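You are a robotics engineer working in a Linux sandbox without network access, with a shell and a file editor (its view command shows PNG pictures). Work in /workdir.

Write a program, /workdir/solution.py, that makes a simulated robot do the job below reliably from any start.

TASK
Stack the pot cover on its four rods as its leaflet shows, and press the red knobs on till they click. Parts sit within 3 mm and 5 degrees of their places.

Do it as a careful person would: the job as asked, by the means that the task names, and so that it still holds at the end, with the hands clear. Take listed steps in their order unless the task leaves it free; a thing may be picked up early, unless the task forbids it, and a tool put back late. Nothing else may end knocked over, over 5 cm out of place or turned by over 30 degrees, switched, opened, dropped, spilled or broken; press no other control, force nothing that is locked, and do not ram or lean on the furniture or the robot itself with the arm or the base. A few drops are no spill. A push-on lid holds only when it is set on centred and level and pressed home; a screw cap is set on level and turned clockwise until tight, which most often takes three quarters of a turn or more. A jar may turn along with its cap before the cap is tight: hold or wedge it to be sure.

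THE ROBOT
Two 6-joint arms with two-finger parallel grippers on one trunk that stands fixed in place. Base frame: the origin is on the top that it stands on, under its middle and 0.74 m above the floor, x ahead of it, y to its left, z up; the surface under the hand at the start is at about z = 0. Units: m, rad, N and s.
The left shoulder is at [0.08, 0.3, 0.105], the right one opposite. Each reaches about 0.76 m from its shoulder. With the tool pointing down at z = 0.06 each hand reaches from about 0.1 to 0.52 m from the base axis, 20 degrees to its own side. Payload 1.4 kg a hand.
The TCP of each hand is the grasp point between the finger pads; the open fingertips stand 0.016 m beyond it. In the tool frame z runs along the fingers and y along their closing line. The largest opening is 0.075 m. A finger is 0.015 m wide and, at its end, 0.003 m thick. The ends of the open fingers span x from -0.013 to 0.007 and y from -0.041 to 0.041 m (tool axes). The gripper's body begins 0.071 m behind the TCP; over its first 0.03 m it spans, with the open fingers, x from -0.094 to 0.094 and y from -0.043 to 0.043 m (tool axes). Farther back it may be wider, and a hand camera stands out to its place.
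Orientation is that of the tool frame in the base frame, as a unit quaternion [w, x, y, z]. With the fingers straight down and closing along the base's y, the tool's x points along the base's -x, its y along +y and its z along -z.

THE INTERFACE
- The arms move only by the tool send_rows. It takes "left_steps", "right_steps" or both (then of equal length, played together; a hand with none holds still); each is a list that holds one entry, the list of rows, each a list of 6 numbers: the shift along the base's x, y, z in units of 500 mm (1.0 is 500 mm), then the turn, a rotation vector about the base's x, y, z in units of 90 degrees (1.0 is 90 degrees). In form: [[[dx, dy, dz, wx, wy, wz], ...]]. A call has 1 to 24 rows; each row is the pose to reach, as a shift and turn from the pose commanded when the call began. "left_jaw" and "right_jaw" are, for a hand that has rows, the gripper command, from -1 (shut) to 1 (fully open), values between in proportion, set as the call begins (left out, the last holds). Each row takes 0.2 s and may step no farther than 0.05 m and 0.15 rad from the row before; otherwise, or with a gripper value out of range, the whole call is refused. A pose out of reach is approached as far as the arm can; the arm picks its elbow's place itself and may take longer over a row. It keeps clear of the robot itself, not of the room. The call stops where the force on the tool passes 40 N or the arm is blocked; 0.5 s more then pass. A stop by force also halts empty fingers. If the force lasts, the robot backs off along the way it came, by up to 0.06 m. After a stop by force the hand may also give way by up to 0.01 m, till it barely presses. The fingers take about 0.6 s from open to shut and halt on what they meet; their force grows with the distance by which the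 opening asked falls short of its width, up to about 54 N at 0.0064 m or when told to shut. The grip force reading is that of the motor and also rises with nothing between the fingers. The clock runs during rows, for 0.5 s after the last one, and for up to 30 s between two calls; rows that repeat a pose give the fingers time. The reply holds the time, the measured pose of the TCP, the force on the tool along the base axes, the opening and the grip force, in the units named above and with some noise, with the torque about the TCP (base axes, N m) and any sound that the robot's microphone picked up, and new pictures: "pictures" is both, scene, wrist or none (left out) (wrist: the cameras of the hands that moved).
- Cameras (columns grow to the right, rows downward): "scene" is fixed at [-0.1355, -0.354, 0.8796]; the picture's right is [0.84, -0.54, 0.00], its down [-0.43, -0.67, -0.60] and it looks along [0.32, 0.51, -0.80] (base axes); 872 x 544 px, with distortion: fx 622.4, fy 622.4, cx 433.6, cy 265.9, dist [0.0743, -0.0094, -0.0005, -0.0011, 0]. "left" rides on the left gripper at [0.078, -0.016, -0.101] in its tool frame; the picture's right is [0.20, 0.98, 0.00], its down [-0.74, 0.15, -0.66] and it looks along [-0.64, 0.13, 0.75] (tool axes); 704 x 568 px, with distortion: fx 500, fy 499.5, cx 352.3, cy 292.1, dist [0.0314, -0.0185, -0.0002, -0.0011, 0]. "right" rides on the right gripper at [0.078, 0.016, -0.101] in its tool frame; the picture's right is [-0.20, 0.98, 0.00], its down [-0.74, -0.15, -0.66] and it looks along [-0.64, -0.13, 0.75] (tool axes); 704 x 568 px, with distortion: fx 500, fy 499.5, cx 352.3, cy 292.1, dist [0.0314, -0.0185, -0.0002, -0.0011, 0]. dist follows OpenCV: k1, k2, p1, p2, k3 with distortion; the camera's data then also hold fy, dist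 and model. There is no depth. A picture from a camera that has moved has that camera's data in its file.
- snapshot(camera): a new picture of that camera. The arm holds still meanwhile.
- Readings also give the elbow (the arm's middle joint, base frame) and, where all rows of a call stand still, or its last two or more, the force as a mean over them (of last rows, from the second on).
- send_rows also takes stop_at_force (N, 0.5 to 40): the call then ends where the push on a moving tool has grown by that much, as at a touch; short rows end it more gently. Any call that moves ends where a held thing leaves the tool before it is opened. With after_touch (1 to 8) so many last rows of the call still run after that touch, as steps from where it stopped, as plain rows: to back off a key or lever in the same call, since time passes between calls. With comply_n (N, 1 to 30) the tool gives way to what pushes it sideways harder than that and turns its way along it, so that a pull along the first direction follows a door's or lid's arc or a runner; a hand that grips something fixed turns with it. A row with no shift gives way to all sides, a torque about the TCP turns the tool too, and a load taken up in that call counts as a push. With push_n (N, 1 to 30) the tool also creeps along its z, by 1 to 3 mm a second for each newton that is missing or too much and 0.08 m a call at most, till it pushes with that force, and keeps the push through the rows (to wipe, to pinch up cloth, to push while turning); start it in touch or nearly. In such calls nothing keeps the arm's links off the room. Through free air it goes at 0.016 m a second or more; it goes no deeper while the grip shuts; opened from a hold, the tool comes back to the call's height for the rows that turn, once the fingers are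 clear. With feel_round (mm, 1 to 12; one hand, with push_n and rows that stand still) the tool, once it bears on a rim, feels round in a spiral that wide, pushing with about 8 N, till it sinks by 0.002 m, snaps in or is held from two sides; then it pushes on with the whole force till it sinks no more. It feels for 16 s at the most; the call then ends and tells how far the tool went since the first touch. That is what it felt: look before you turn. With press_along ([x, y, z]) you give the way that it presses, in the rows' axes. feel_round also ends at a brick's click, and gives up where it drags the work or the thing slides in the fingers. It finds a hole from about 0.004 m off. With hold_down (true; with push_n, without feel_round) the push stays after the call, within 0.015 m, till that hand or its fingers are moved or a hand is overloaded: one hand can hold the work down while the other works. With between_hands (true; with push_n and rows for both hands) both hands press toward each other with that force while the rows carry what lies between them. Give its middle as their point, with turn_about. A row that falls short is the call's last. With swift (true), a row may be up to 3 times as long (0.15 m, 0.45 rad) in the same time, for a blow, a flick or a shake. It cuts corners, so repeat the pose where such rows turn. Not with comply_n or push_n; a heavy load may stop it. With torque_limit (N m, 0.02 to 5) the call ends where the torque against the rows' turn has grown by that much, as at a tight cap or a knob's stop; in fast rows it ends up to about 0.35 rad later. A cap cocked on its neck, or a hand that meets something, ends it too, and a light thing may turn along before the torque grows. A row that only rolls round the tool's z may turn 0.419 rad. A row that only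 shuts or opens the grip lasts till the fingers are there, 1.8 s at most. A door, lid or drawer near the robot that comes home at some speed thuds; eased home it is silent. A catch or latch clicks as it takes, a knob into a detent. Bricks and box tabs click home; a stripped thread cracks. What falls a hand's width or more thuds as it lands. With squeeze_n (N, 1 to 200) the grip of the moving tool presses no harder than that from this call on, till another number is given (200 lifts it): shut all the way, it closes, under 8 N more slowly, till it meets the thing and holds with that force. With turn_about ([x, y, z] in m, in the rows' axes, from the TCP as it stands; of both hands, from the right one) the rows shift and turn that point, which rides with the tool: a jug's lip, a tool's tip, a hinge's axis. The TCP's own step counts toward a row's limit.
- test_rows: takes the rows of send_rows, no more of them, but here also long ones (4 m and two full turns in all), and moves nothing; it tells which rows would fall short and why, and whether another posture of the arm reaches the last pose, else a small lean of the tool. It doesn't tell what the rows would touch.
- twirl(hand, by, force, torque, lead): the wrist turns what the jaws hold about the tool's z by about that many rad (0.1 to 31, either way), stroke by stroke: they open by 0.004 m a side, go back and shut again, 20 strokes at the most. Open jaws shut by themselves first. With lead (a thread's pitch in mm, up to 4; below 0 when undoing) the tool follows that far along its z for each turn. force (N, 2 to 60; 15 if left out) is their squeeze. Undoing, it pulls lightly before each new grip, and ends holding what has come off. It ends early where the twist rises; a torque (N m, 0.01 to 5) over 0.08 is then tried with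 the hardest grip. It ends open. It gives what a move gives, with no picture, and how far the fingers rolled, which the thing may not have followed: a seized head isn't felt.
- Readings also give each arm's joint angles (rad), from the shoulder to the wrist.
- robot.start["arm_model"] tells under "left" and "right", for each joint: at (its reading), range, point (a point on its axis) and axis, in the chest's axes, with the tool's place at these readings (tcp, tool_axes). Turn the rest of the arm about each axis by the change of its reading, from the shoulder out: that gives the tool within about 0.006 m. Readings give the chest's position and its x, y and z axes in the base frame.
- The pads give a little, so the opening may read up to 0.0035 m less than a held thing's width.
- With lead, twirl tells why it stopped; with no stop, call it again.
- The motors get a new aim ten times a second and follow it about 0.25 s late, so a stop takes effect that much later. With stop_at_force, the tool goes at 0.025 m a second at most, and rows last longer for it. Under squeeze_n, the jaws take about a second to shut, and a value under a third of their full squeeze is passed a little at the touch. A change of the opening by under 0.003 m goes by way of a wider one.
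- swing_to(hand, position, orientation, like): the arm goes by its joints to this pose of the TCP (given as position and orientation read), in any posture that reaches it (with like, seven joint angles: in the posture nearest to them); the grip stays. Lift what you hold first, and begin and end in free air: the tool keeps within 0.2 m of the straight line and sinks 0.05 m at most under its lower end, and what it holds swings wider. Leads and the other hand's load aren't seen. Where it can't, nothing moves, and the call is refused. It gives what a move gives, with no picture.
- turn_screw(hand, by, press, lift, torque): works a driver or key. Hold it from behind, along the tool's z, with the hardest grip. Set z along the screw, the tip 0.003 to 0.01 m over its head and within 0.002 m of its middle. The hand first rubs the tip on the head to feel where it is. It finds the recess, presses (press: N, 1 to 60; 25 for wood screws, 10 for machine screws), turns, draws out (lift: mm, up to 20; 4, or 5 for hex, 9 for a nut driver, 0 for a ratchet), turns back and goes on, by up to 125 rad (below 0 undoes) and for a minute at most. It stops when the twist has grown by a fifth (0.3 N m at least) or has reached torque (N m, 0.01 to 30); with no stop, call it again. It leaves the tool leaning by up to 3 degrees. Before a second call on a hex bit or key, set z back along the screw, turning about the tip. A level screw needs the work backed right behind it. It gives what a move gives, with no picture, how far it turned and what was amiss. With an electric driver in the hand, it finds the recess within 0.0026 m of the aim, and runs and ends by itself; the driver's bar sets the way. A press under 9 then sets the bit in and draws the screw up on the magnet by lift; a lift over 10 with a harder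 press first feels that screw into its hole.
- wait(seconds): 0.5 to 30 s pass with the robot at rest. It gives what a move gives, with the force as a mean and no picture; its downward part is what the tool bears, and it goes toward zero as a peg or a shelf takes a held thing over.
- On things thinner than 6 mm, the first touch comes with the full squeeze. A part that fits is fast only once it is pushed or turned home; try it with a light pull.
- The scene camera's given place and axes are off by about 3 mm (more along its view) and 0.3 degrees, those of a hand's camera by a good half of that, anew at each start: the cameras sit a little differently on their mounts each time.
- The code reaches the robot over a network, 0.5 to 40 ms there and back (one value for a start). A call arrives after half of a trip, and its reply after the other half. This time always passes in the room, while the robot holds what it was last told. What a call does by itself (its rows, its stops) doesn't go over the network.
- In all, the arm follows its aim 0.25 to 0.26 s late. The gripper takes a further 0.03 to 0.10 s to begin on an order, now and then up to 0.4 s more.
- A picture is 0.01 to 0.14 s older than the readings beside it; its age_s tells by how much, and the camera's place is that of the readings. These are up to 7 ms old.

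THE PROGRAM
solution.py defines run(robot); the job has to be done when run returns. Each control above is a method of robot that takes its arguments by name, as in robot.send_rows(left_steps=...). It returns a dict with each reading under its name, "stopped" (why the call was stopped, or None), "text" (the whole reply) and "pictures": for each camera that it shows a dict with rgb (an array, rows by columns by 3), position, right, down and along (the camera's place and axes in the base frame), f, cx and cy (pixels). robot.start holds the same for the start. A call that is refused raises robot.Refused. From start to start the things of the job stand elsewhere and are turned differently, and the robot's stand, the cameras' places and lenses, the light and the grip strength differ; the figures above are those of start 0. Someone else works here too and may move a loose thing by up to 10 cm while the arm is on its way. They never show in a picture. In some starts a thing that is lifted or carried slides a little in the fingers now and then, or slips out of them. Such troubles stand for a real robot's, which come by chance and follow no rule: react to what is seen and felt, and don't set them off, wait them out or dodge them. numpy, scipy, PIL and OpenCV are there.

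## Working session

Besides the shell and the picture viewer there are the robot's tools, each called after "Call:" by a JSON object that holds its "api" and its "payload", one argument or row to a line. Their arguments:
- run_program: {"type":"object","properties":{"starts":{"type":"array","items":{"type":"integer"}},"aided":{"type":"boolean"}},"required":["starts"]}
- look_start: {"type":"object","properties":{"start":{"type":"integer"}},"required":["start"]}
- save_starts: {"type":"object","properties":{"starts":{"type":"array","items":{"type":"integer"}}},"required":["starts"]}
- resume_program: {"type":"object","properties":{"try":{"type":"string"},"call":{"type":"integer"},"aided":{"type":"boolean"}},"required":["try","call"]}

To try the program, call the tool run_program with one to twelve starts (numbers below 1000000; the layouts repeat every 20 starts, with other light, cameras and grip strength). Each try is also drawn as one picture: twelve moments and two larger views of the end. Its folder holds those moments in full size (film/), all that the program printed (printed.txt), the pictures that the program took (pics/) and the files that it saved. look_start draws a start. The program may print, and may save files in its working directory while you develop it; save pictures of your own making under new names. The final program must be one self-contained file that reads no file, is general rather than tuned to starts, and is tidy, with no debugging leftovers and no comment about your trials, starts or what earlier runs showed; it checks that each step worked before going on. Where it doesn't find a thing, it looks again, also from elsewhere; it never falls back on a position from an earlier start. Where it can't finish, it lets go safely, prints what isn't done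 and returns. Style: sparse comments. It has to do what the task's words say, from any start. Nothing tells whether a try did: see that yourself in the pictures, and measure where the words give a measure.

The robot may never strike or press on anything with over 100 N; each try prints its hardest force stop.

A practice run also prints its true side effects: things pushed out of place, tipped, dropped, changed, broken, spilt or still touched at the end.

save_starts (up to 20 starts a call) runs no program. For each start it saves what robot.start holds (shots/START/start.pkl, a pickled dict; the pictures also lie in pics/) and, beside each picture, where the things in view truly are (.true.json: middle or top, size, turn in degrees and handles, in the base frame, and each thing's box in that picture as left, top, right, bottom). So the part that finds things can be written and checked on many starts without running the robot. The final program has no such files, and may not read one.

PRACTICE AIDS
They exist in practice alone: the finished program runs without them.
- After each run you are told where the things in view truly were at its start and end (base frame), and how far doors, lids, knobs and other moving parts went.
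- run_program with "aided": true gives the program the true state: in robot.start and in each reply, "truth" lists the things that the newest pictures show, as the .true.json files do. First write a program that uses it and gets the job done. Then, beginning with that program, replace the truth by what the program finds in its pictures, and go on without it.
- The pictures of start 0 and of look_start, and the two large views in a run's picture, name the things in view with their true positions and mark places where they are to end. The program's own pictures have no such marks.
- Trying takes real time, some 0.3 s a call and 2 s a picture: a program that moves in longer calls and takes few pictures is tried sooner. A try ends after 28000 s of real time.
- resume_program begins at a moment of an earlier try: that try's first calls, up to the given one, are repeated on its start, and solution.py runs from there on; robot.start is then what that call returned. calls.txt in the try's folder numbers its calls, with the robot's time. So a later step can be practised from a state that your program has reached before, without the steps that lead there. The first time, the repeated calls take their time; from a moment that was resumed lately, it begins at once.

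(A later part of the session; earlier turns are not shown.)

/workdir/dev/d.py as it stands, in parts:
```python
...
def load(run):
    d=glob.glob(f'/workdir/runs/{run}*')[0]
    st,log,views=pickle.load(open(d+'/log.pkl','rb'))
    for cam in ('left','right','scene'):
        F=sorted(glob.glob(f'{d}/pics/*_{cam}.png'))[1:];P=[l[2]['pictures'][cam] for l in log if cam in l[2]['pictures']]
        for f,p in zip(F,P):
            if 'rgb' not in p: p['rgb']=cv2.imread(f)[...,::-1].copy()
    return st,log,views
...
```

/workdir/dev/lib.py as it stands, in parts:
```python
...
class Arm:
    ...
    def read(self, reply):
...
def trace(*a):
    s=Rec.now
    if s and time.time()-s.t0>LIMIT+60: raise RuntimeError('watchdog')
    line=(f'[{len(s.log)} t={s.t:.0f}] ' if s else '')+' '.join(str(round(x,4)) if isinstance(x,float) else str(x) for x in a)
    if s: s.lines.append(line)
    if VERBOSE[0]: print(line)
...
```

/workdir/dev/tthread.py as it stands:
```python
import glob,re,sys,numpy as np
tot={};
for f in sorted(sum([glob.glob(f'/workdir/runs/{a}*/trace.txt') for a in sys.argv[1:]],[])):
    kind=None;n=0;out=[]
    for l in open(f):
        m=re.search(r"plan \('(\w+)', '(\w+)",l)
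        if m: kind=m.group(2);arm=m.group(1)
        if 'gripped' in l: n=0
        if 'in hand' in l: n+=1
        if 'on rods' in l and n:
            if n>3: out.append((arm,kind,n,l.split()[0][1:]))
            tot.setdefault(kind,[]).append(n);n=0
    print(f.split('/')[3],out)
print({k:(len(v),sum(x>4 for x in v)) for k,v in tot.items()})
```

Call:
{"api": "run_program", "payload": {
  "starts": [35,48,42,43,46,49,53,55],
  "aided": true
}}

```text
start 35: the program ran to its end; ended at 458 s after 252 calls; force stops 0; side effects: none; picture: runs/015_start35/film.png
truly, at the start (base frame, m): yellow slat middle [0.174, 0.458, 0.023], turned -122.0 degrees; yellow slat middle [0.434, -0.224, 0.027], turned -115.0 degrees; blue slat middle [0.353, 0.497, 0.027], turned 25.0 degrees; blue slat middle [0.278, -0.171, 0.027], turned 10.0 degrees; white slat middle [0.337, -0.012, 0.027], turned -7.0 degrees; white slat middle [0.434, -0.102, 0.027], turned -175.0 degrees; post knob middle [0.414, 0.313, 0.026], turned -101.0 degrees; post knob middle [0.332, 0.329, 0.026], turned 116.0 degrees; post knob middle [0.161, -0.089, 0.014], turned 176.0 degrees; slat board middle [0.36, 0.15, 0.01], turned -90.0 degrees; pot cover floor middle [0.315, 0.15, 0.071], turned -90.0 degrees; pot cover leaflet middle [0.631, 0.184, 0.133], turned -90.0 degrees
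truly, at the end (base frame, m): yellow slat middle [0.379, 0.15, 0.043], turned 90.0 degrees; yellow slat middle [0.251, 0.149, 0.043], turned -90.0 degrees; blue slat middle [0.315, 0.215, 0.073], turned 0.0 degrees; blue slat middle [0.315, 0.086, 0.073], turned 0.0 degrees; white slat middle [0.251, 0.15, 0.103], turned -90.0 degrees; white slat middle [0.379, 0.149, 0.103], turned 90.0 degrees; post knob middle [0.379, 0.214, 0.132], turned -117.0 degrees; post knob middle [0.251, 0.086, 0.132], turned 18.0 degrees; post knob middle [0.379, 0.086, 0.132], turned 171.0 degrees; post knob middle [0.251, 0.214, 0.132], turned 64.0 degrees; pot cover floor middle [0.315, 0.15, 0.071], turned -90.0 degrees; slat board middle [0.36, 0.15, 0.01], turned -90.0 degrees
Trouble: the yellow slat has shifted too far in the fingers.
Trouble: the blue slat does not seem to be home.
The pot cover is stacked.
real 882 waiting 716 sim 458 calls 252 views 74

start 48: the program ran to its end; ended at 410 s after 224 calls; force stops 0; side effects: none; picture: runs/015_start48/film.png
truly, at the start (base frame, m): yellow slat middle [0.201, 0.069, 0.027], turned -84.0 degrees; yellow slat middle [0.449, -0.493, 0.027], turned 138.0 degrees; blue slat middle [0.455, 0.197, 0.027], turned -44.0 degrees; blue slat middle [0.395, -0.31, 0.027], turned 0.0 degrees; white slat middle [0.456, -0.1, 0.027], turned -107.0 degrees; white slat middle [0.395, -0.375, 0.027], turned 0.0 degrees; post knob middle [0.303, 0.091, 0.026], turned 10.0 degrees; post knob middle [0.402, -0.261, 0.026], turned -157.0 degrees; post knob middle [0.201, -0.338, 0.026], turned -133.0 degrees; post knob middle [0.252, -0.347, 0.026], turned 104.0 degrees; slat board middle [0.36, -0.15, 0.01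], turned -90.0 degrees; pot cover floor middle [0.315, -0.15, 0.071], turned -90.0 degrees; pot cover leaflet middle [0.636, -0.123, 0.133], turned -89.0 degrees
truly, at the end (base frame, m): yellow slat middle [0.251, -0.15, 0.043], turned -90.0 degrees; yellow slat middle [0.379, -0.149, 0.043], turned -90.0 degrees; blue slat middle [0.315, -0.085, 0.073], turned 0.0 degrees; blue slat middle [0.316, -0.214, 0.073], turned 0.0 degrees; white slat middle [0.379, -0.15, 0.103], turned -90.0 degrees; white slat middle [0.251, -0.15, 0.103], turned 90.0 degrees; post knob middle [0.251, -0.214, 0.132], turned -34.0 degrees; post knob middle [0.379, -0.086, 0.132], turned -149.0 degrees; post knob middle [0.379, -0.214, 0.132], turned -177.0 degrees; post knob middle [0.251, -0.086, 0.132], turned 157.0 degrees; pot cover floor middle [0.315, -0.15, 0.071], turned -90.0 degrees; slat board middle [0.36, -0.15, 0.01], turned -90.0 degrees
The pot cover is stacked.
real 772 waiting 624 sim 410 calls 224 views 68

start 42: the program ran to its end; ended at 442 s after 241 calls; force stops 0; side effects: none; picture: runs/015_start42/film.png
truly, at the start (base frame, m): yellow slat middle [0.477, 0.127, 0.027], turned 89.0 degrees; yellow slat middle [0.395, -0.14, 0.027], turned 0.0 degrees; blue slat middle [0.179, 0.18, 0.015], turned -93.0 degrees; blue slat middle [0.236, -0.025, 0.027], turned -124.0 degrees; white slat middle [0.395, 0.31, 0.027], turned 0.0 degrees; white slat middle [0.395, -0.075, 0.027], turned 0.0 degrees; post knob middle [0.426, 0.146, 0.026], turned -53.0 degrees; post knob middle [0.156, 0.347, 0.014], turned -112.0 degrees; post knob middle [0.241, -0.201, 0.026], turned 105.0 degrees; post knob middle [0.393, -0.22, 0.026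], turned 89.0 degrees; slat board middle [0.36, 0.15, 0.01], turned -90.0 degrees; pot cover floor middle [0.315, 0.15, 0.071], turned -90.0 degrees; pot cover leaflet middle [0.65, 0.085, 0.133], turned -90.0 degrees
truly, at the end (base frame, m): yellow slat middle [0.252, 0.151, 0.043], turned 90.0 degrees; yellow slat middle [0.378, 0.15, 0.043], turned -90.0 degrees; blue slat middle [0.315, 0.086, 0.073], turned 0.0 degrees; blue slat middle [0.316, 0.214, 0.073], turned 0.0 degrees; white slat middle [0.252, 0.15, 0.103], turned -90.0 degrees; white slat middle [0.38, 0.149, 0.103], turned -90.0 degrees; post knob middle [0.251, 0.215, 0.132], turned -1.0 degrees; post knob middle [0.379, 0.214, 0.132], turned -75.0 degrees; post knob middle [0.251, 0.087, 0.132], turned 84.0 degrees; post knob middle [0.379, 0.086, 0.132], turned 151.0 degrees; pot cover floor middle [0.315, 0.15, 0.071], turned -90.0 degrees; slat board middle [0.36, 0.15, 0.01], turned -90.0 degrees
The pot cover is stacked.
real 841 waiting 678 sim 442 calls 241 views 68

start 43: the program ran to its end; ended at 472 s after 250 calls; force stops 0; side effects: none; picture: runs/015_start43/film.png
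truly, at the start (base frame, m): yellow slat middle [0.395, 0.075, 0.027], turned 0.0 degrees; yellow slat middle [0.395, -0.44, 0.027], turned 0.0 degrees; blue slat middle [0.417, 0.193, 0.027], turned -180.0 degrees; blue slat middle [0.357, -0.536, 0.026], turned 149.0 degrees; white slat middle [0.395, 0.01, 0.027], turned 0.0 degrees; white slat middle [0.432, -0.291, 0.027], turned -25.0 degrees; post knob middle [0.157, 0.026, 0.014], turned -116.0 degrees; post knob middle [0.344, 0.126, 0.026], turned -157.0 degrees; post knob middle [0.177, -0.432, 0.014], turned 171.0 degrees; post knob middle [0.407, -0.391, 0.026], turned -124.0 degrees; pot cover floor middle [0.315, -0.15, 0.071], turned -90.0 degrees; slat board middle [0.36, -0.15, 0.01], turned -90.0 degrees
truly, at the end (base frame, m): yellow slat middle [0.25, -0.15, 0.043], turned 90.0 degrees; yellow slat middle [0.379, -0.151, 0.043], turned 90.0 degrees; blue slat middle [0.316, -0.085, 0.073], turned 180.0 degrees; blue slat middle [0.315, -0.215, 0.073], turned 180.0 degrees; white slat middle [0.251, -0.15, 0.103], turned -90.0 degrees; white slat middle [0.378, -0.15, 0.103], turned 90.0 degrees; post knob middle [0.251, -0.086, 0.132], turned -99.0 degrees; post knob middle [0.251, -0.214, 0.132], turned -156.0 degrees; post knob middle [0.379, -0.214, 0.132], turned 174.0 degrees; post knob middle [0.379, -0.086, 0.132], turned -28.0 degrees; pot cover floor middle [0.315, -0.15, 0.071], turned -90.0 degrees; slat board middle [0.36, -0.15, 0.01], turned -90.0 degrees
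Trouble: the yellow slat is no longer where it was seen.
Trouble: the yellow slat is not where it was seen.
The pot cover is stacked.
real 896 waiting 703 sim 472 calls 250 views 75

start 46: the program ran to its end; ended at 536 s after 266 calls; force stops 0; side effects: none; picture: runs/015_start46/film.png
truly, at the start (base frame, m): yellow slat middle [0.154, 0.172, 0.014], turned -104.0 degrees; yellow slat middle [0.41, -0.366, 0.027], turned -127.0 degrees; blue slat middle [0.386, 0.116, 0.027], turned 6.0 degrees; blue slat middle [0.168, -0.456, 0.022], turned -119.0 degrees; white slat middle [0.327, -0.009, 0.027], turned -27.0 degrees; white slat middle [0.256, -0.306, 0.027], turned -8.0 degrees; post knob middle [0.203, -0.208, 0.026], turned 36.0 degrees; post knob middle [0.326, 0.227, 0.026], turned -34.0 degrees; post knob middle [0.203, -0.057, 0.026], turned -174.0 degrees; post knob middle [0.331, -0.528, 0.026], turned 104.0 degrees; slat board middle [0.36, -0.15, 0.01], turned -90.0 degrees; pot cover floor middle [0.315, -0.15, 0.071], turned -90.0 degrees; pot cover leaflet middle [0.653, -0.15, 0.133], turned -89.0 degrees
truly, at the end (base frame, m): yellow slat middle [0.378, -0.151, 0.043], turned -90.0 degrees; yellow slat middle [0.25, -0.151, 0.043], turned -90.0 degrees; blue slat middle [0.314, -0.087, 0.073], turned 0.0 degrees; blue slat middle [0.316, -0.215, 0.073], turned 0.0 degrees; white slat middle [0.251, -0.151, 0.103], turned 90.0 degrees; white slat middle [0.379, -0.151, 0.103], turned 90.0 degrees; post knob middle [0.251, -0.215, 0.132], turned -4.0 degrees; post knob middle [0.379, -0.214, 0.132], turned -39.0 degrees; post knob middle [0.251, -0.087, 0.132], turned -133.0 degrees; pot cover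 floor middle [0.315, -0.15, 0.071], turned -90.0 degrees; slat board middle [0.36, -0.15, 0.01], turned -90.0 degrees
Trouble: the fingers met something on their way to the knob.
The pot cover is stacked.
real 975 waiting 783 sim 536 calls 266 views 77

start 49: the program ran to its end; ended at 431 s after 243 calls; force stops 0; side effects: none; picture: runs/015_start49/film.png
truly, at the start (base frame, m): yellow slat middle [0.373, 0.081, 0.027], turned -85.0 degrees; yellow slat middle [0.395, -0.39, 0.027], turned 0.0 degrees; blue slat middle [0.305, 0.27, 0.027], turned -81.0 degrees; blue slat middle [0.464, -0.279, 0.027], turned -91.0 degrees; white slat middle [0.458, -0.03, 0.027], turned -76.0 degrees; white slat middle [0.42, -0.486, 0.026], turned -140.0 degrees; post knob middle [0.445, 0.155, 0.026], turned 129.0 degrees; post knob middle [0.481, 0.229, 0.026], turned 71.0 degrees; post knob middle [0.209, -0.421, 0.026], turned -47.0 degrees; slat board middle [0.36, -0.1, 0.01], turned -90.0 degrees; pot cover floor middle [0.315, -0.1, 0.071], turned -90.0 degrees; pot cover leaflet middle [0.654, -0.088, 0.133], turned -90.0 degrees
truly, at the end (base frame, m): yellow slat middle [0.251, -0.1, 0.043], turned -90.0 degrees; yellow slat middle [0.379, -0.101, 0.043], turned 90.0 degrees; blue slat middle [0.315, -0.036, 0.073], turned 0.0 degrees; blue slat middle [0.315, -0.165, 0.073], turned -180.0 degrees; white slat middle [0.379, -0.101, 0.103], turned -90.0 degrees; white slat middle [0.252, -0.101, 0.103], turned -90.0 degrees; post knob middle [0.379, -0.037, 0.132], turned 69.0 degrees; post knob middle [0.379, -0.165, 0.132], turned 41.0 degrees; post knob middle [0.251, -0.037, 0.132], turned 27.0 degrees; post knob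 middle [0.251, -0.165, 0.132], turned 14.0 degrees; pot cover floor middle [0.315, -0.101, 0.071], turned -90.0 degrees; slat board middle [0.36, -0.1, 0.01], turned -90.0 degrees
Trouble: the yellow slat is not where it was seen.
The pot cover is stacked.
real 818 waiting 665 sim 430 calls 243 views 70

start 53: the program ran to its end; ended at 529 s after 271 calls; force stops 0; side effects: none; picture: runs/015_start53/film.png
truly, at the start (base frame, m): yellow slat middle [0.395, 0.075, 0.027], turned 0.0 degrees; yellow slat middle [0.209, -0.303, 0.027], turned -2.0 degrees; blue slat middle [0.179, 0.158, 0.015], turned -88.0 degrees; blue slat middle [0.296, -0.473, 0.027], turned -157.0 degrees; white slat middle [0.395, 0.01, 0.027], turned 0.0 degrees; white slat middle [0.485, -0.457, 0.027], turned 160.0 degrees; post knob middle [0.161, 0.012, 0.014], turned 43.0 degrees; post knob middle [0.462, -0.078, 0.026], turned 12.0 degrees; post knob middle [0.439, -0.13, 0.026], turned -103.0 degrees; post knob middle [0.168, -0.193, 0.014], turned 129.0 degrees; slat board middle [0.36, -0.15, 0.01], turned -90.0 degrees; pot cover floor middle [0.315, -0.15, 0.071], turned -90.0 degrees; pot cover leaflet middle [0.647, -0.098, 0.133], turned -92.0 degrees
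truly, at the end (base frame, m): yellow slat middle [0.378, -0.151, 0.043], turned -90.0 degrees; yellow slat middle [0.25, -0.15, 0.043], turned -90.0 degrees; blue slat middle [0.315, -0.086, 0.073], turned 180.0 degrees; blue slat middle [0.315, -0.215, 0.073], turned -180.0 degrees; white slat middle [0.379, -0.151, 0.103], turned 90.0 degrees; white slat middle [0.25, -0.15, 0.103], turned -90.0 degrees; post knob middle [0.251, -0.086, 0.132], turned 64.0 degrees; post knob middle [0.379, -0.086, 0.132], turned 107.0 degrees; post knob middle [0.379, -0.214, 0.132], turned -93.0 degrees; post knob middle [0.251, -0.214, 0.132], turned 16.0 degrees; pot cover floor middle [0.315, -0.15, 0.071], turned -90.0 degrees; slat board middle [0.36, -0.15, 0.01], turned -90.0 degrees
Trouble: the yellow slat is not where it was seen.
The pot cover is stacked.
real 954 waiting 780 sim 529 calls 271 views 78

start 55: the program ran to its end; ended at 445 s after 240 calls; force stops 0; side effects: none; picture: runs/015_start55/film.png
truly, at the start (base frame, m): yellow slat middle [0.434, -0.224, 0.027], turned -115.0 degrees; blue slat middle [0.353, 0.497, 0.027], turned 25.0 degrees; blue slat middle [0.278, -0.171, 0.027], turned 10.0 degrees; white slat middle [0.337, -0.012, 0.027], turned -7.0 degrees; white slat middle [0.434, -0.102, 0.027], turned -175.0 degrees; post knob middle [0.414, 0.313, 0.026], turned -101.0 degrees; post knob middle [0.332, 0.329, 0.026], turned 116.0 degrees; post knob middle [0.161, -0.089, 0.014], turned 176.0 degrees; post knob middle [0.448, 0.041, 0.026], turned 74.0 degrees; slat board middle [0.36, 0.15, 0.01], turned -90.0 degrees; pot cover floor middle [0.315, 0.15, 0.071], turned -90.0 degrees; pot cover leaflet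 middle [0.631, 0.184, 0.133], turned -90.0 degrees
truly, at the end (base frame, m): yellow slat middle [0.379, 0.149, 0.043], turned 89.0 degrees; yellow slat middle [0.251, 0.15, 0.043], turned -90.0 degrees; blue slat middle [0.316, 0.214, 0.073], turned 0.0 degrees; blue slat middle [0.315, 0.086, 0.073], turned 0.0 degrees; white slat middle [0.252, 0.149, 0.103], turned -90.0 degrees; white slat middle [0.379, 0.149, 0.103], turned 90.0 degrees; post knob middle [0.251, 0.086, 0.132], turned 163.0 degrees; post knob middle [0.379, 0.086, 0.132], turned 30.0 degrees; post knob middle [0.251, 0.214, 0.132], turned -134.0 degrees; post knob middle [0.379, 0.214, 0.132], turned 59.0 degrees; pot cover floor middle [0.315, 0.15, 0.071], turned -90.0 degrees; slat board middle [0.36, 0.15, 0.01], turned -90.0 degrees
The pot cover is stacked.
real 823 waiting 671 sim 445 calls 240 views 70
```

View /workdir/runs/015_start46/film.png

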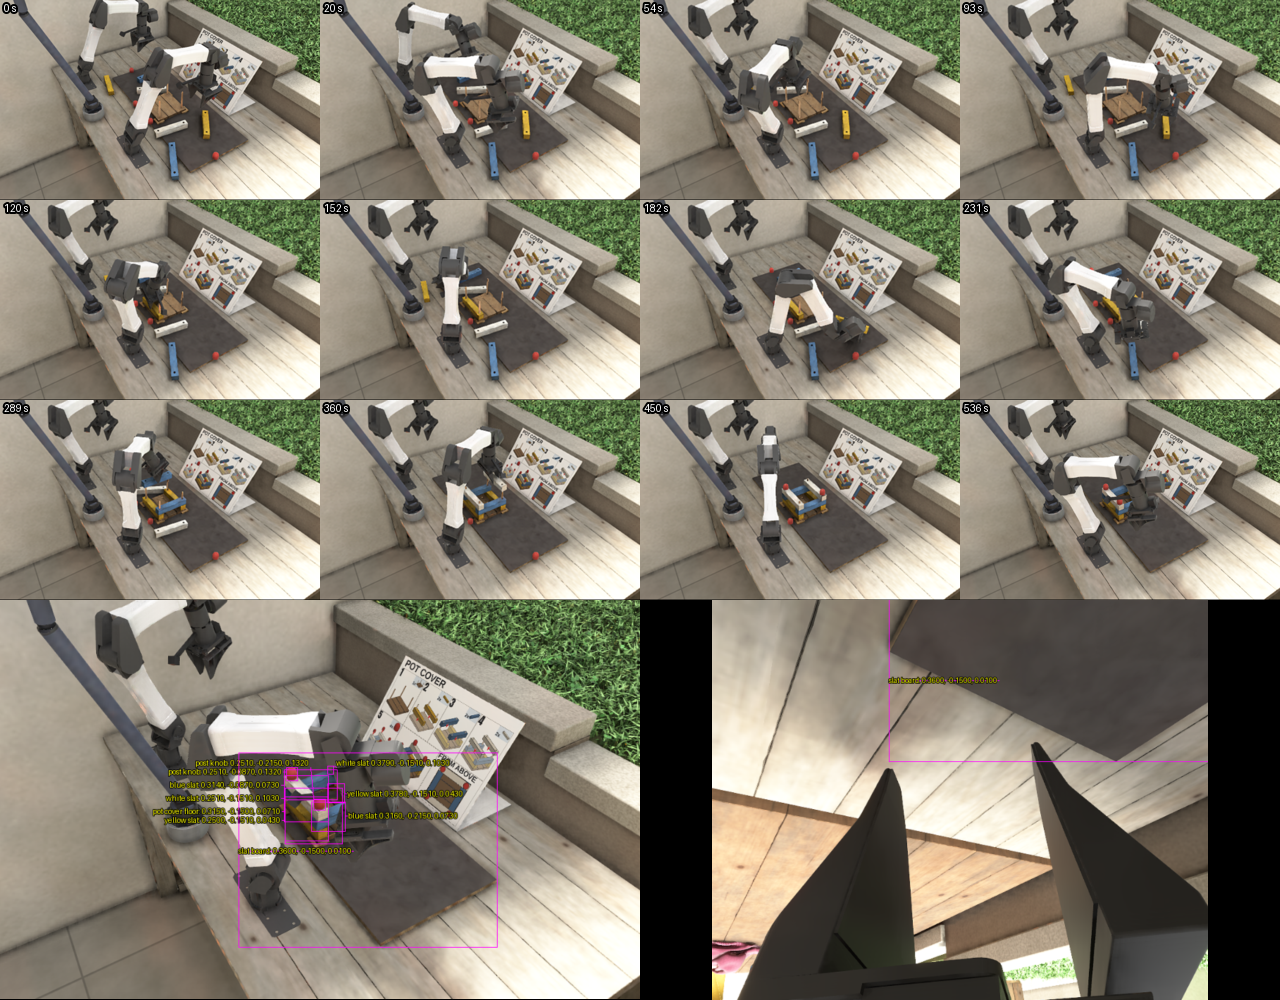

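```bash
cd /workdir; python3 dev/tthread.py 015; for s in 35 46; do echo == $s; grep -v "    found\|settle\|at grasp" runs/015_start$s/trace.txt | grep -B11 -A7 TROUBLE | cut -c1-165; done; for s in 43 49 53; do echo == $s; grep -v "settle\|at grasp" runs/015_start$s/trace.txt | grep -B6 -A2 TROUBLE | grep -v "found [rbw]" | cut -c1-135; done
```

```text
015_start35 []
015_start42 []
015_start43 []
015_start46 []
015_start48 []
015_start49 []
015_start53 []
015_start55 [('left', 'red', 4, '239')]
{'yellow': (16, 0), 'blue': (16, 0), 'white': (16, 0), 'red': (32, 0)}
== 35
[47 t=122]   look 13 right True 0.65 [ 0.6 -0.4  0.1 -0.8 -2.1 -3.1]
[47 t=122]   on rods 0.8882 0.2353 1.0 [ -0.2  -0.2   0.2   4.8 -10.8   2.4]
[47 t=122] plan ('left', 'yellow [174.5 460.4  23.4] yaw 57 tilt 8 m 0.75 s 0.44', 'relay', 'lean', 0, array([-4.,  0.,  5.]), 1.3, array([160., 510.,  15.]))
[50 t=129]   look 14 left False nan [0. 0. 0. 0. 0. 0.]
[50 t=129] plan ('left', 'yellow [176.3 459.4  23.2] yaw 57 tilt 9 m 0.86 s 1.31', 'seat', 'lean', 14, array([12.7,  0. , 10.1]), 4.8, array([380.1, 150.8,  42.8]))
[52 t=136]   look 15 left False nan [0. 0. 0. 0. 0. 0.]
[52 t=136]   pre-grasp 0.8087 0.4839 [-1.1  1.3  0.   8.5 -4.2  4.8]
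[54 t=139]   ease [ 0.3  0.3 -0.2 -2.7  1.5 -3.8] [-0.4 -0.7  1.9]
[55 t=140]   gripped 0.0274 [ 1.3 -0.1 -0.  -3.7 -3.8 -1.3] [-0.09  0.05  0.3 ]
[58 t=147]   in hand 0.7046 0.3193 [ 3.  -0.7 -5.3 -2.8 -7.2 -1.5]
[58 t=147]   look 16 left True 0.82 [-0.5 -0.9  0.3 -1.1  1.3 -1.4]
[58 t=147] TROUBLE the yellow slat has shifted too far in the fingers
[60 t=150]   in hand 0.7153 0.3212 [ 0.2 -0.  -0.1 -0.8 -0.2 -0.3]
[60 t=150]   look 17 left True 0.81 [-0.1 -0.5  0.  -0.   1.4 -0.9]
[62 t=157]   in hand 0.7221 0.3133 [-0.6  0.3  0.9 -0.4 -5.5  1.8]
[62 t=157]   look 18 left False nan [0. 0. 0. 0. 0. 0.]
[64 t=161]    stopped: stopped in row 3 (left hand): the force on the tool changed by as much as was asked; the commanded pose now lies on the row's line, as far alo
[64 t=161]   ease [ 0.3 -0.2 -3.6 -4.3  0.8 -3.1] [0.3 1.5 2.2]
[65 t=162]    stopped: stopped in row 1 (left hand): the force on the tool changed by as much as was asked; the commanded pose now lies on the row's line, as far alo
--
[96 t=217]   gripped 0.0273 [ 0.3 -0.2 -0.1  4.1 -0.2 -5. ] [-0.5  -0.45  1.24]
[99 t=222]   in hand 0.7922 0.509 [ 0.4 -0.2 -0.6 -1.3 -1.9  0.7]
[99 t=222]   look 27 left True 0.87 [-0.3 -0.3 -0.2  1.1  1.3 -2.1]
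[101 t=225]   in hand 0.7842 0.509 [ 0.   0.  -0.1 -0.1  0.5 -0. ]
[101 t=225]   look 28 left True 0.91 [ 0.  -0.4  0.   0.2  2.2 -1.6]
[103 t=227]   in hand 0.8002 0.503 [-0.   0.   0.  -0.1 -0.2  0.1]
[103 t=227]   look 29 left True 0.91 [-0.2 -0.5  0.   0.2  1.4 -2.6]
[106 t=230]   ease [-0.6 -0.7 -0.5 -1.8  1.  -6.9] [-1.9  0.6 -0.8]
[107 t=233]   ease [ 0.4 -0.3 -1.3 -0.8  3.8 -2.9] [ 2.5 -0.9  5.3]
[110 t=237]   look 30 left True 0.72 [ 0.   0.3 -0.   0.4 -0.2  0.7]
[110 t=237]   on rods 0.7459 0.4276 1.0 [ 0.   0.2  3.8 15.9  2.9  5.9]
[110 t=237] TROUBLE the blue slat does not seem to be home
[112 t=239]   look 31 left True 0.69 [-0.4  0.3 -0.   0.8 -0.3  0.2]
[112 t=239]   on rods 0.8989 0.7434 1.0 [ 0.1  0.4  1.1 -6.8  4.5  3.5]
[112 t=239] plan ('left', 'blue [ 280.6 -170.    30.2] yaw 6 tilt 4 m 0.78 s 0.86', 'seat', 'lean', 24, array([-0.3,  0. , 13.2]), 0.9, array([316.2,  86.7,  72.8]))
[114 t=243]   look 32 left True 0.88 [-0.8 -0.3 -0.6  1.3  0.3 -2.5]
[114 t=243] plan ('left', 'blue [ 279.4 -170.4   27. ] yaw 10 tilt 0 m 0.77 s 1.68', 'seat', 'lean', 24, array([-0.3,  0. , 13.2]), 1.2, array([316.2,  86.7,  72.8])
[116 t=249]   look 33 left False nan [0. 0. 0. 0. 0. 0.]
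[116 t=249]   pre-grasp 0.9182 0.4333 [-1.3 -1.   1.1  1.1  7.9 -4.8]
== 46
[235 t=470]   look 68 right True 0.69 [ 0.1 -0.2  0.1  0.5 -0.2 -1.3]
[235 t=470]   on rods 0.7875 1.0 1.0 [  0.3   0.5   0.8 -10.6  -2.8   0.1]
[235 t=470] plan ('right', 'red [ 201.5 -213.8   25.7] yaw -0 tilt 0 m 0.77 s 1.97', 'seat', 'lean', -20, array([-0.6,  0. ,  5.7]), 1.9, array([ 249.4, -219.6,  131
[237 t=475]   look 69 right True 0.72 [-0.1  0.2 -0.3 -0.1  1.   1.8]
[237 t=475] plan ('right', 'red [ 201.4 -213.5   25.7] yaw -0 tilt 0 m 0.91 s 1.88', 'seat', 'lean', -20, array([-0.6,  0. ,  5.7]), 1.6, array([ 249.4, -219.6,  131
[240 t=485]   look 70 right True 0.63 [-0.2  0.3 -0.1  0.7 -0.5  0. ]
[240 t=485]   pre-grasp 0.8439 1.0 [ 0.1 -0.2  0.1 -2.6  4.1 -0. ]
[242 t=487]    NOTE: right hand out of reach, approached as far as the arm can: row 4 (row 4: the arm would meet the robot's body; short by 0.004 m and 0.0 rad)
[242 t=487]   ease [-0.7  0.5 -4.9  4.8 -0.  -3.3] [0.6 0.6 1.7]
[243 t=488]    NOTE: right hand out of reach, approached as far as the arm can: row 1 (row 1: the arm would meet the robot's body; short by 0.005 m and 0.0 rad)
[243 t=488]   ease [-0.7  0.5 -4.9  4.8 -0.  -3.3] [ 1.  -0.3  0.4]
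[243 t=488] TROUBLE the fingers met something on their way to the knob
[244 t=490]   short [ 0.7 -0.9  8.5 -5.9  0.9  5.1]
[245 t=491] plan ('left', 'red [ 201.4 -213.5   25.7] yaw -0 tilt 0 m 0.91 s 1.88', 'seat', 'lean', 50, array([-5.1,  0. ,  9.9]), 2.8, array([ 249.4, -219.6,  131.3
[249 t=506]   look 71 left True 0.63 [-2.   0.2 -2.3  1.4 -7.   0.2]
[249 t=506] plan ('left', 'red [ 200.4 -213.6   25.3] yaw 0 tilt 0 m 0.82 s 1.79', 'seat', 'lean', 50, array([-5.1,  0. ,  9.9]), 2.3, array([ 249.4, -219.6,  131.3]
[251 t=511]   look 72 left True 0.76 [-0.6 -0.1 -0.2  1.9  0.9 -2.5]
[251 t=511]   pre-grasp 0.7002 1.0 [ 0.6 -0.2 -0.2 -0.3 -0.6 -0. ]
[253 t=514]   ease [-0.  -0.5  0.3 -3.9  1.5  4.8] [-0.8 -0.8  1.3]
== 43
[37 t=114]     found yellow [ 398.7 -442.7   27.1] yaw -0 tilt 0 m 0.85 s 1.66 [-0.2  1.1  0.2]
[37 t=114] plan ('right', 'yellow [ 398.7 -442.7   27.1] yaw -0 tilt 0 m 0.85 s 1.66', 'seat', 'lean', 24, array([-0.3,  0. , 13.2]), 0
[39 t=119]   look 13 right False nan [0. 0. 0. 0. 0. 0.]
[39 t=119]   pre-grasp 0.1529 0.4967 [ 0.4  0.2  0.8 -0.1 -5.6  0.3]
[39 t=119] TROUBLE the yellow slat is no longer where it was seen
[39 t=119] plan ('right', 'yellow [398.   72.6  27. ] yaw 0 tilt 0 m 0.82 s 1.01', 'seat', 'lean', 24, array([-0.3,  0. , 13.2]), 0.9, 
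[41 t=125]   look 14 right False nan [0. 0. 0. 0. 0. 0.]
--
[62 t=157] plan ('right', 'yellow [ 398.7 -442.7   27.1] yaw -0 tilt 0 m 0.85 s 1.66', 'seat', 'lean', 14, array([-1.8,  0. , 13.7]), 3
[64 t=162]   look 20 right False nan [0. 0. 0. 0. 0. 0.]
[64 t=162]     found yellow [ 423.4 -487.3   26.8] yaw 179 tilt 0 m 0.82 s 1.45 new
[64 t=162]   forget yellow [ 398.7 -442.7   27.1] yaw -0 tilt 0 m 0.85 s 0.50
[64 t=162] TROUBLE the yellow slat is not where it was seen
[64 t=162] plan ('right', 'yellow [ 423.4 -487.3   26.8] yaw 179 tilt 0 m 0.82 s 1.45', 'seat', 'lean', 24, array([-0.3,  0. , 13.2]), 
[66 t=168]   look 21 right False nan [0. 0. 0. 0. 0. 0.]
== 49
[24 t=74]   look 7 right True 0.76 [ 0.3 -0.3  0.1  0.8  1.9 -4.4]
[24 t=74] plan ('right', 'yellow [ 390.5 -390.3   27. ] yaw 1 tilt 0 m 0.76 s 0.76', 'seat', 'lean', 24, array([-0.3,  0. , 13.2]), 0.6
[26 t=83]   look 8 right False nan [0. 0. 0. 0. 0. 0.]
[26 t=83]   forget yellow [ 390.5 -390.3   27. ] yaw 1 tilt 0 m 0.76 s 0.50
[26 t=83] TROUBLE the yellow slat is not where it was seen
[26 t=83] plan ('left', 'yellow [371.5  80.5  27.2] yaw 95 tilt 0 m 0.92 s 1.14', 'seat', 'lean', 24, array([-0.3,  0. , 13.2]), 0.9, a
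[29 t=93]   look 9 left True 0.75 [-0.2 -0.7  0.5 -1.3  2.5 -1.2]
== 53
[31 t=99] plan ('right', 'yellow [394.3  74.4  27. ] yaw -0 tilt 0 m 0.83 s 0.39', 'seat', 'lean', 24, array([-0.3,  0. , 13.2]), 1.6, 
[35 t=112]   look 10 right True 0.6 [-1.5  0.   0.1  1.9 -0.2  1.5]
[35 t=112]   forget yellow [394.3  74.4  27. ] yaw -0 tilt 0 m 0.83 s 0.39
[35 t=112] TROUBLE the yellow slat is not where it was seen
[35 t=112] plan ('right', 'yellow [ 204.9 -302.8   27.9] yaw -2 tilt 4 m 0.86 s 0.80', 'relay', 'lean', -20, array([10.1,  0. , 10.1]),
[37 t=120]   look 11 right False nan [0. 0. 0. 0. 0. 0.]
```

```bash
cd /workdir && cat > /tmp/a.py <<'E'
import sys;sys.path.insert(0,'/workdir/dev')
from d import *
import os,re
n=0
for run in sorted(os.listdir('/workdir/runs')):
    if not os.path.exists(f'/workdir/runs/{run}/trace.txt'): continue
    L=open(f'/workdir/runs/{run}/trace.txt').read().split('\n');n+=sum('gripped' in l for l in L)
    calls=[int(m.group(1)) for l in L for m in [re.match(r'\[(\d+).*TROUBLE.*has left',l)] if m]
    if not calls and run!='015_start46': continue
    st,log,views=pickle.load(open(f'/workdir/runs/{run}/log.pkl','rb'))
    fl=[t for t in st['truth'] if 'floor' in t['name']][0]['centre']
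    if run=='015_start46': print(sorted({tuple(t['centre']) for l in log[-20:] for t in l[2]['truth'] if 'knob' in t['name'] and abs(t['centre'][2]-.132)<.001}))
    for c in calls:
        arm='left' if 'left_steps' in log[c-1][1] else 'right'
        g=max(k for k in range(c) if log[k][1].get(arm+'_jaw')==-1)
        print(run,c,[l for l in L if l.startswith(f'[{c} ') and 'TROUBLE' in l][0][-36:],'after',round(log[c-1][2]['time_s']-log[g][2]['time_s'],1),'from',((np.array(log[g][2][arm+'_position'])-fl)[:2]*1000).round(),'at',((np.array(log[c-1][2][arm+'_position'])-[*fl[:2],0])*1000).round(),(log[c-1][2]['stopped'] or '')[:18],len(log[c-1][1][arm+'_steps'][0]))
print(n)
E
python3 /tmp/a.py
```

```text
011_start37 60 the yellow slat has left the fingers after 3.6 from [149. 289.] at [ 30. 206. 129.] stopped in row 8 ( 9
012_start26 69 the yellow slat has left the fingers after 3.5 from [-167.  253.] at [-39. 191. 202.] stopped in row 7 ( 11
012_start26 121 E the blue slat has left the fingers after 2.1 from [-145. -299.] at [-147. -296.   72.] stopped in row 5 ( 5
014_start22 95 E the blue slat has left the fingers after 1.6 from [-142.   23.] at [-150.   23.   81.]  5
014_start57 219 ROUBLE the knob has left the fingers after 3.6 from [-129. -191.] at [ -68. -184.  102.] stopped in row 8 ( 9
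[(0.251, -0.215, 0.132), (0.251, -0.087, 0.132), (0.251, -0.086, 0.132), (0.379, -0.214, 0.132)]
405
```

```bash
cd /workdir && cat dev/build.py && python3 - <<'E'
import pickle
st,log,views=pickle.load(open('/workdir/runs/015_start46/log.pkl','rb'))
print(sorted({tuple(t['centre']) for l in log for t in l[2]['truth'] if 'knob' in t['name'] and abs(t['centre'][2]-.132)<.001}))
E
cat src/10_geom.py | sed -n 1,98p | grep -n "^def \|^class \|    def "; sed -n '/^class Box/,$p' src/10_geom.py
```

```text
"""python3 dev/build.py [dev|final|extra files]"""
import glob,sys
src='\n\n'.join(open(f).read() for f in sorted(glob.glob('/workdir/src/*.py')))
hooks=open('/workdir/dev/hooks.py').read()
open('/workdir/dev/lib.py','w').write(src+'\n\n'+hooks)
if len(sys.argv)>1:
    if sys.argv[1]=='final':
        out=''.join(l for l in src.splitlines(True) if not l.rstrip().endswith('# DBG'))
    else:
        out=src+'\n\n'+hooks+''.join('\n\n'+open(f).read() for f in sys.argv[1:] if f!='dev')
    open('/workdir/solution.py','w').write(out)
[(0.251, -0.215, 0.132), (0.251, -0.087, 0.132), (0.251, -0.086, 0.132), (0.379, -0.214, 0.132), (0.379, -0.086, 0.132)]
3:def unit(v):
8:def shift(v):
15:def turn(w):
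22:def about(axis, angle):
29:def inv(T):
33:def carry(T, points):
37:def nudged(T, d):
44:def gap(A, B):
51:def apart(A, B):
55:def angle_between(a, b):
59:class Box:
60:    def __init__(self, pose, half):
65:    def spanning(cls, low, high, frame=np.eye(4)):
69:    def corners(self):
72:    def distance(self, points):
83:def hidden_by(solids, eye, points, pad=0.0):
class Box:
    def __init__(self, pose, half):
        self.pose = pose
        self.half = np.asarray(half, float)

    @classmethod
    def spanning(cls, low, high, frame=np.eye(4)):
        low, high = np.array(low, float), np.array(high, float)
        return cls(frame @ shift((low + high) / 2), np.abs(high - low) / 2)

    def corners(self):
        return carry(self.pose, np.array(list(itertools.product((-1, 1), repeat=3))) * self.half)

    def distance(self, points):
        pose = self.pose.astype(points.dtype)
        d = np.abs((points - pose[:3, 3]) @ pose[:3, :3]) - self.half.astype(points.dtype)
        out = np.maximum(d, 0)
        inner = np.maximum(np.maximum(d[..., 0], d[..., 1]), d[..., 2])
        return np.sqrt(np.einsum('...i,...i', out, out)) + np.minimum(inner, 0)


FACES = np.array([[0, 1, 3, 2], [4, 5, 7, 6], [0, 1, 5, 4], [2, 3, 7, 6], [0, 2, 6, 4], [1, 3, 7, 5]])


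def hidden_by(solids, eye, points, pad=0.0):
    """Which points lie behind one of the solids, each given by eight corners like a box's."""
    if not len(solids) or not len(points):
        return np.zeros(len(points), bool)
    solids = np.asarray(solids)
    quad = solids[:, FACES]
    normal = unit(np.cross(quad[:, :, 2] - quad[:, :, 0], quad[:, :, 3] - quad[:, :, 1]))
    outward = quad.mean(2) - solids.mean(1)[:, None]
    normal *= np.sign(np.sum(normal * outward, -1))[..., None]
    room = (np.sum(normal * (quad.mean(2) - eye), -1) + pad)[..., None]
    rate = normal @ (points - eye).T
    rate = np.where(np.abs(rate) < 1e-12, 1e-12, rate)
    enter = np.where(rate < 0, room / rate, -np.inf).max(1)
    leave = np.where(rate > 0, room / rate, np.inf).min(1)
    reach = 1 - 0.001 / np.linalg.norm(points - eye, axis=1)
    return ((enter < leave) & (enter > 0) & (enter < reach)).any(0)
```

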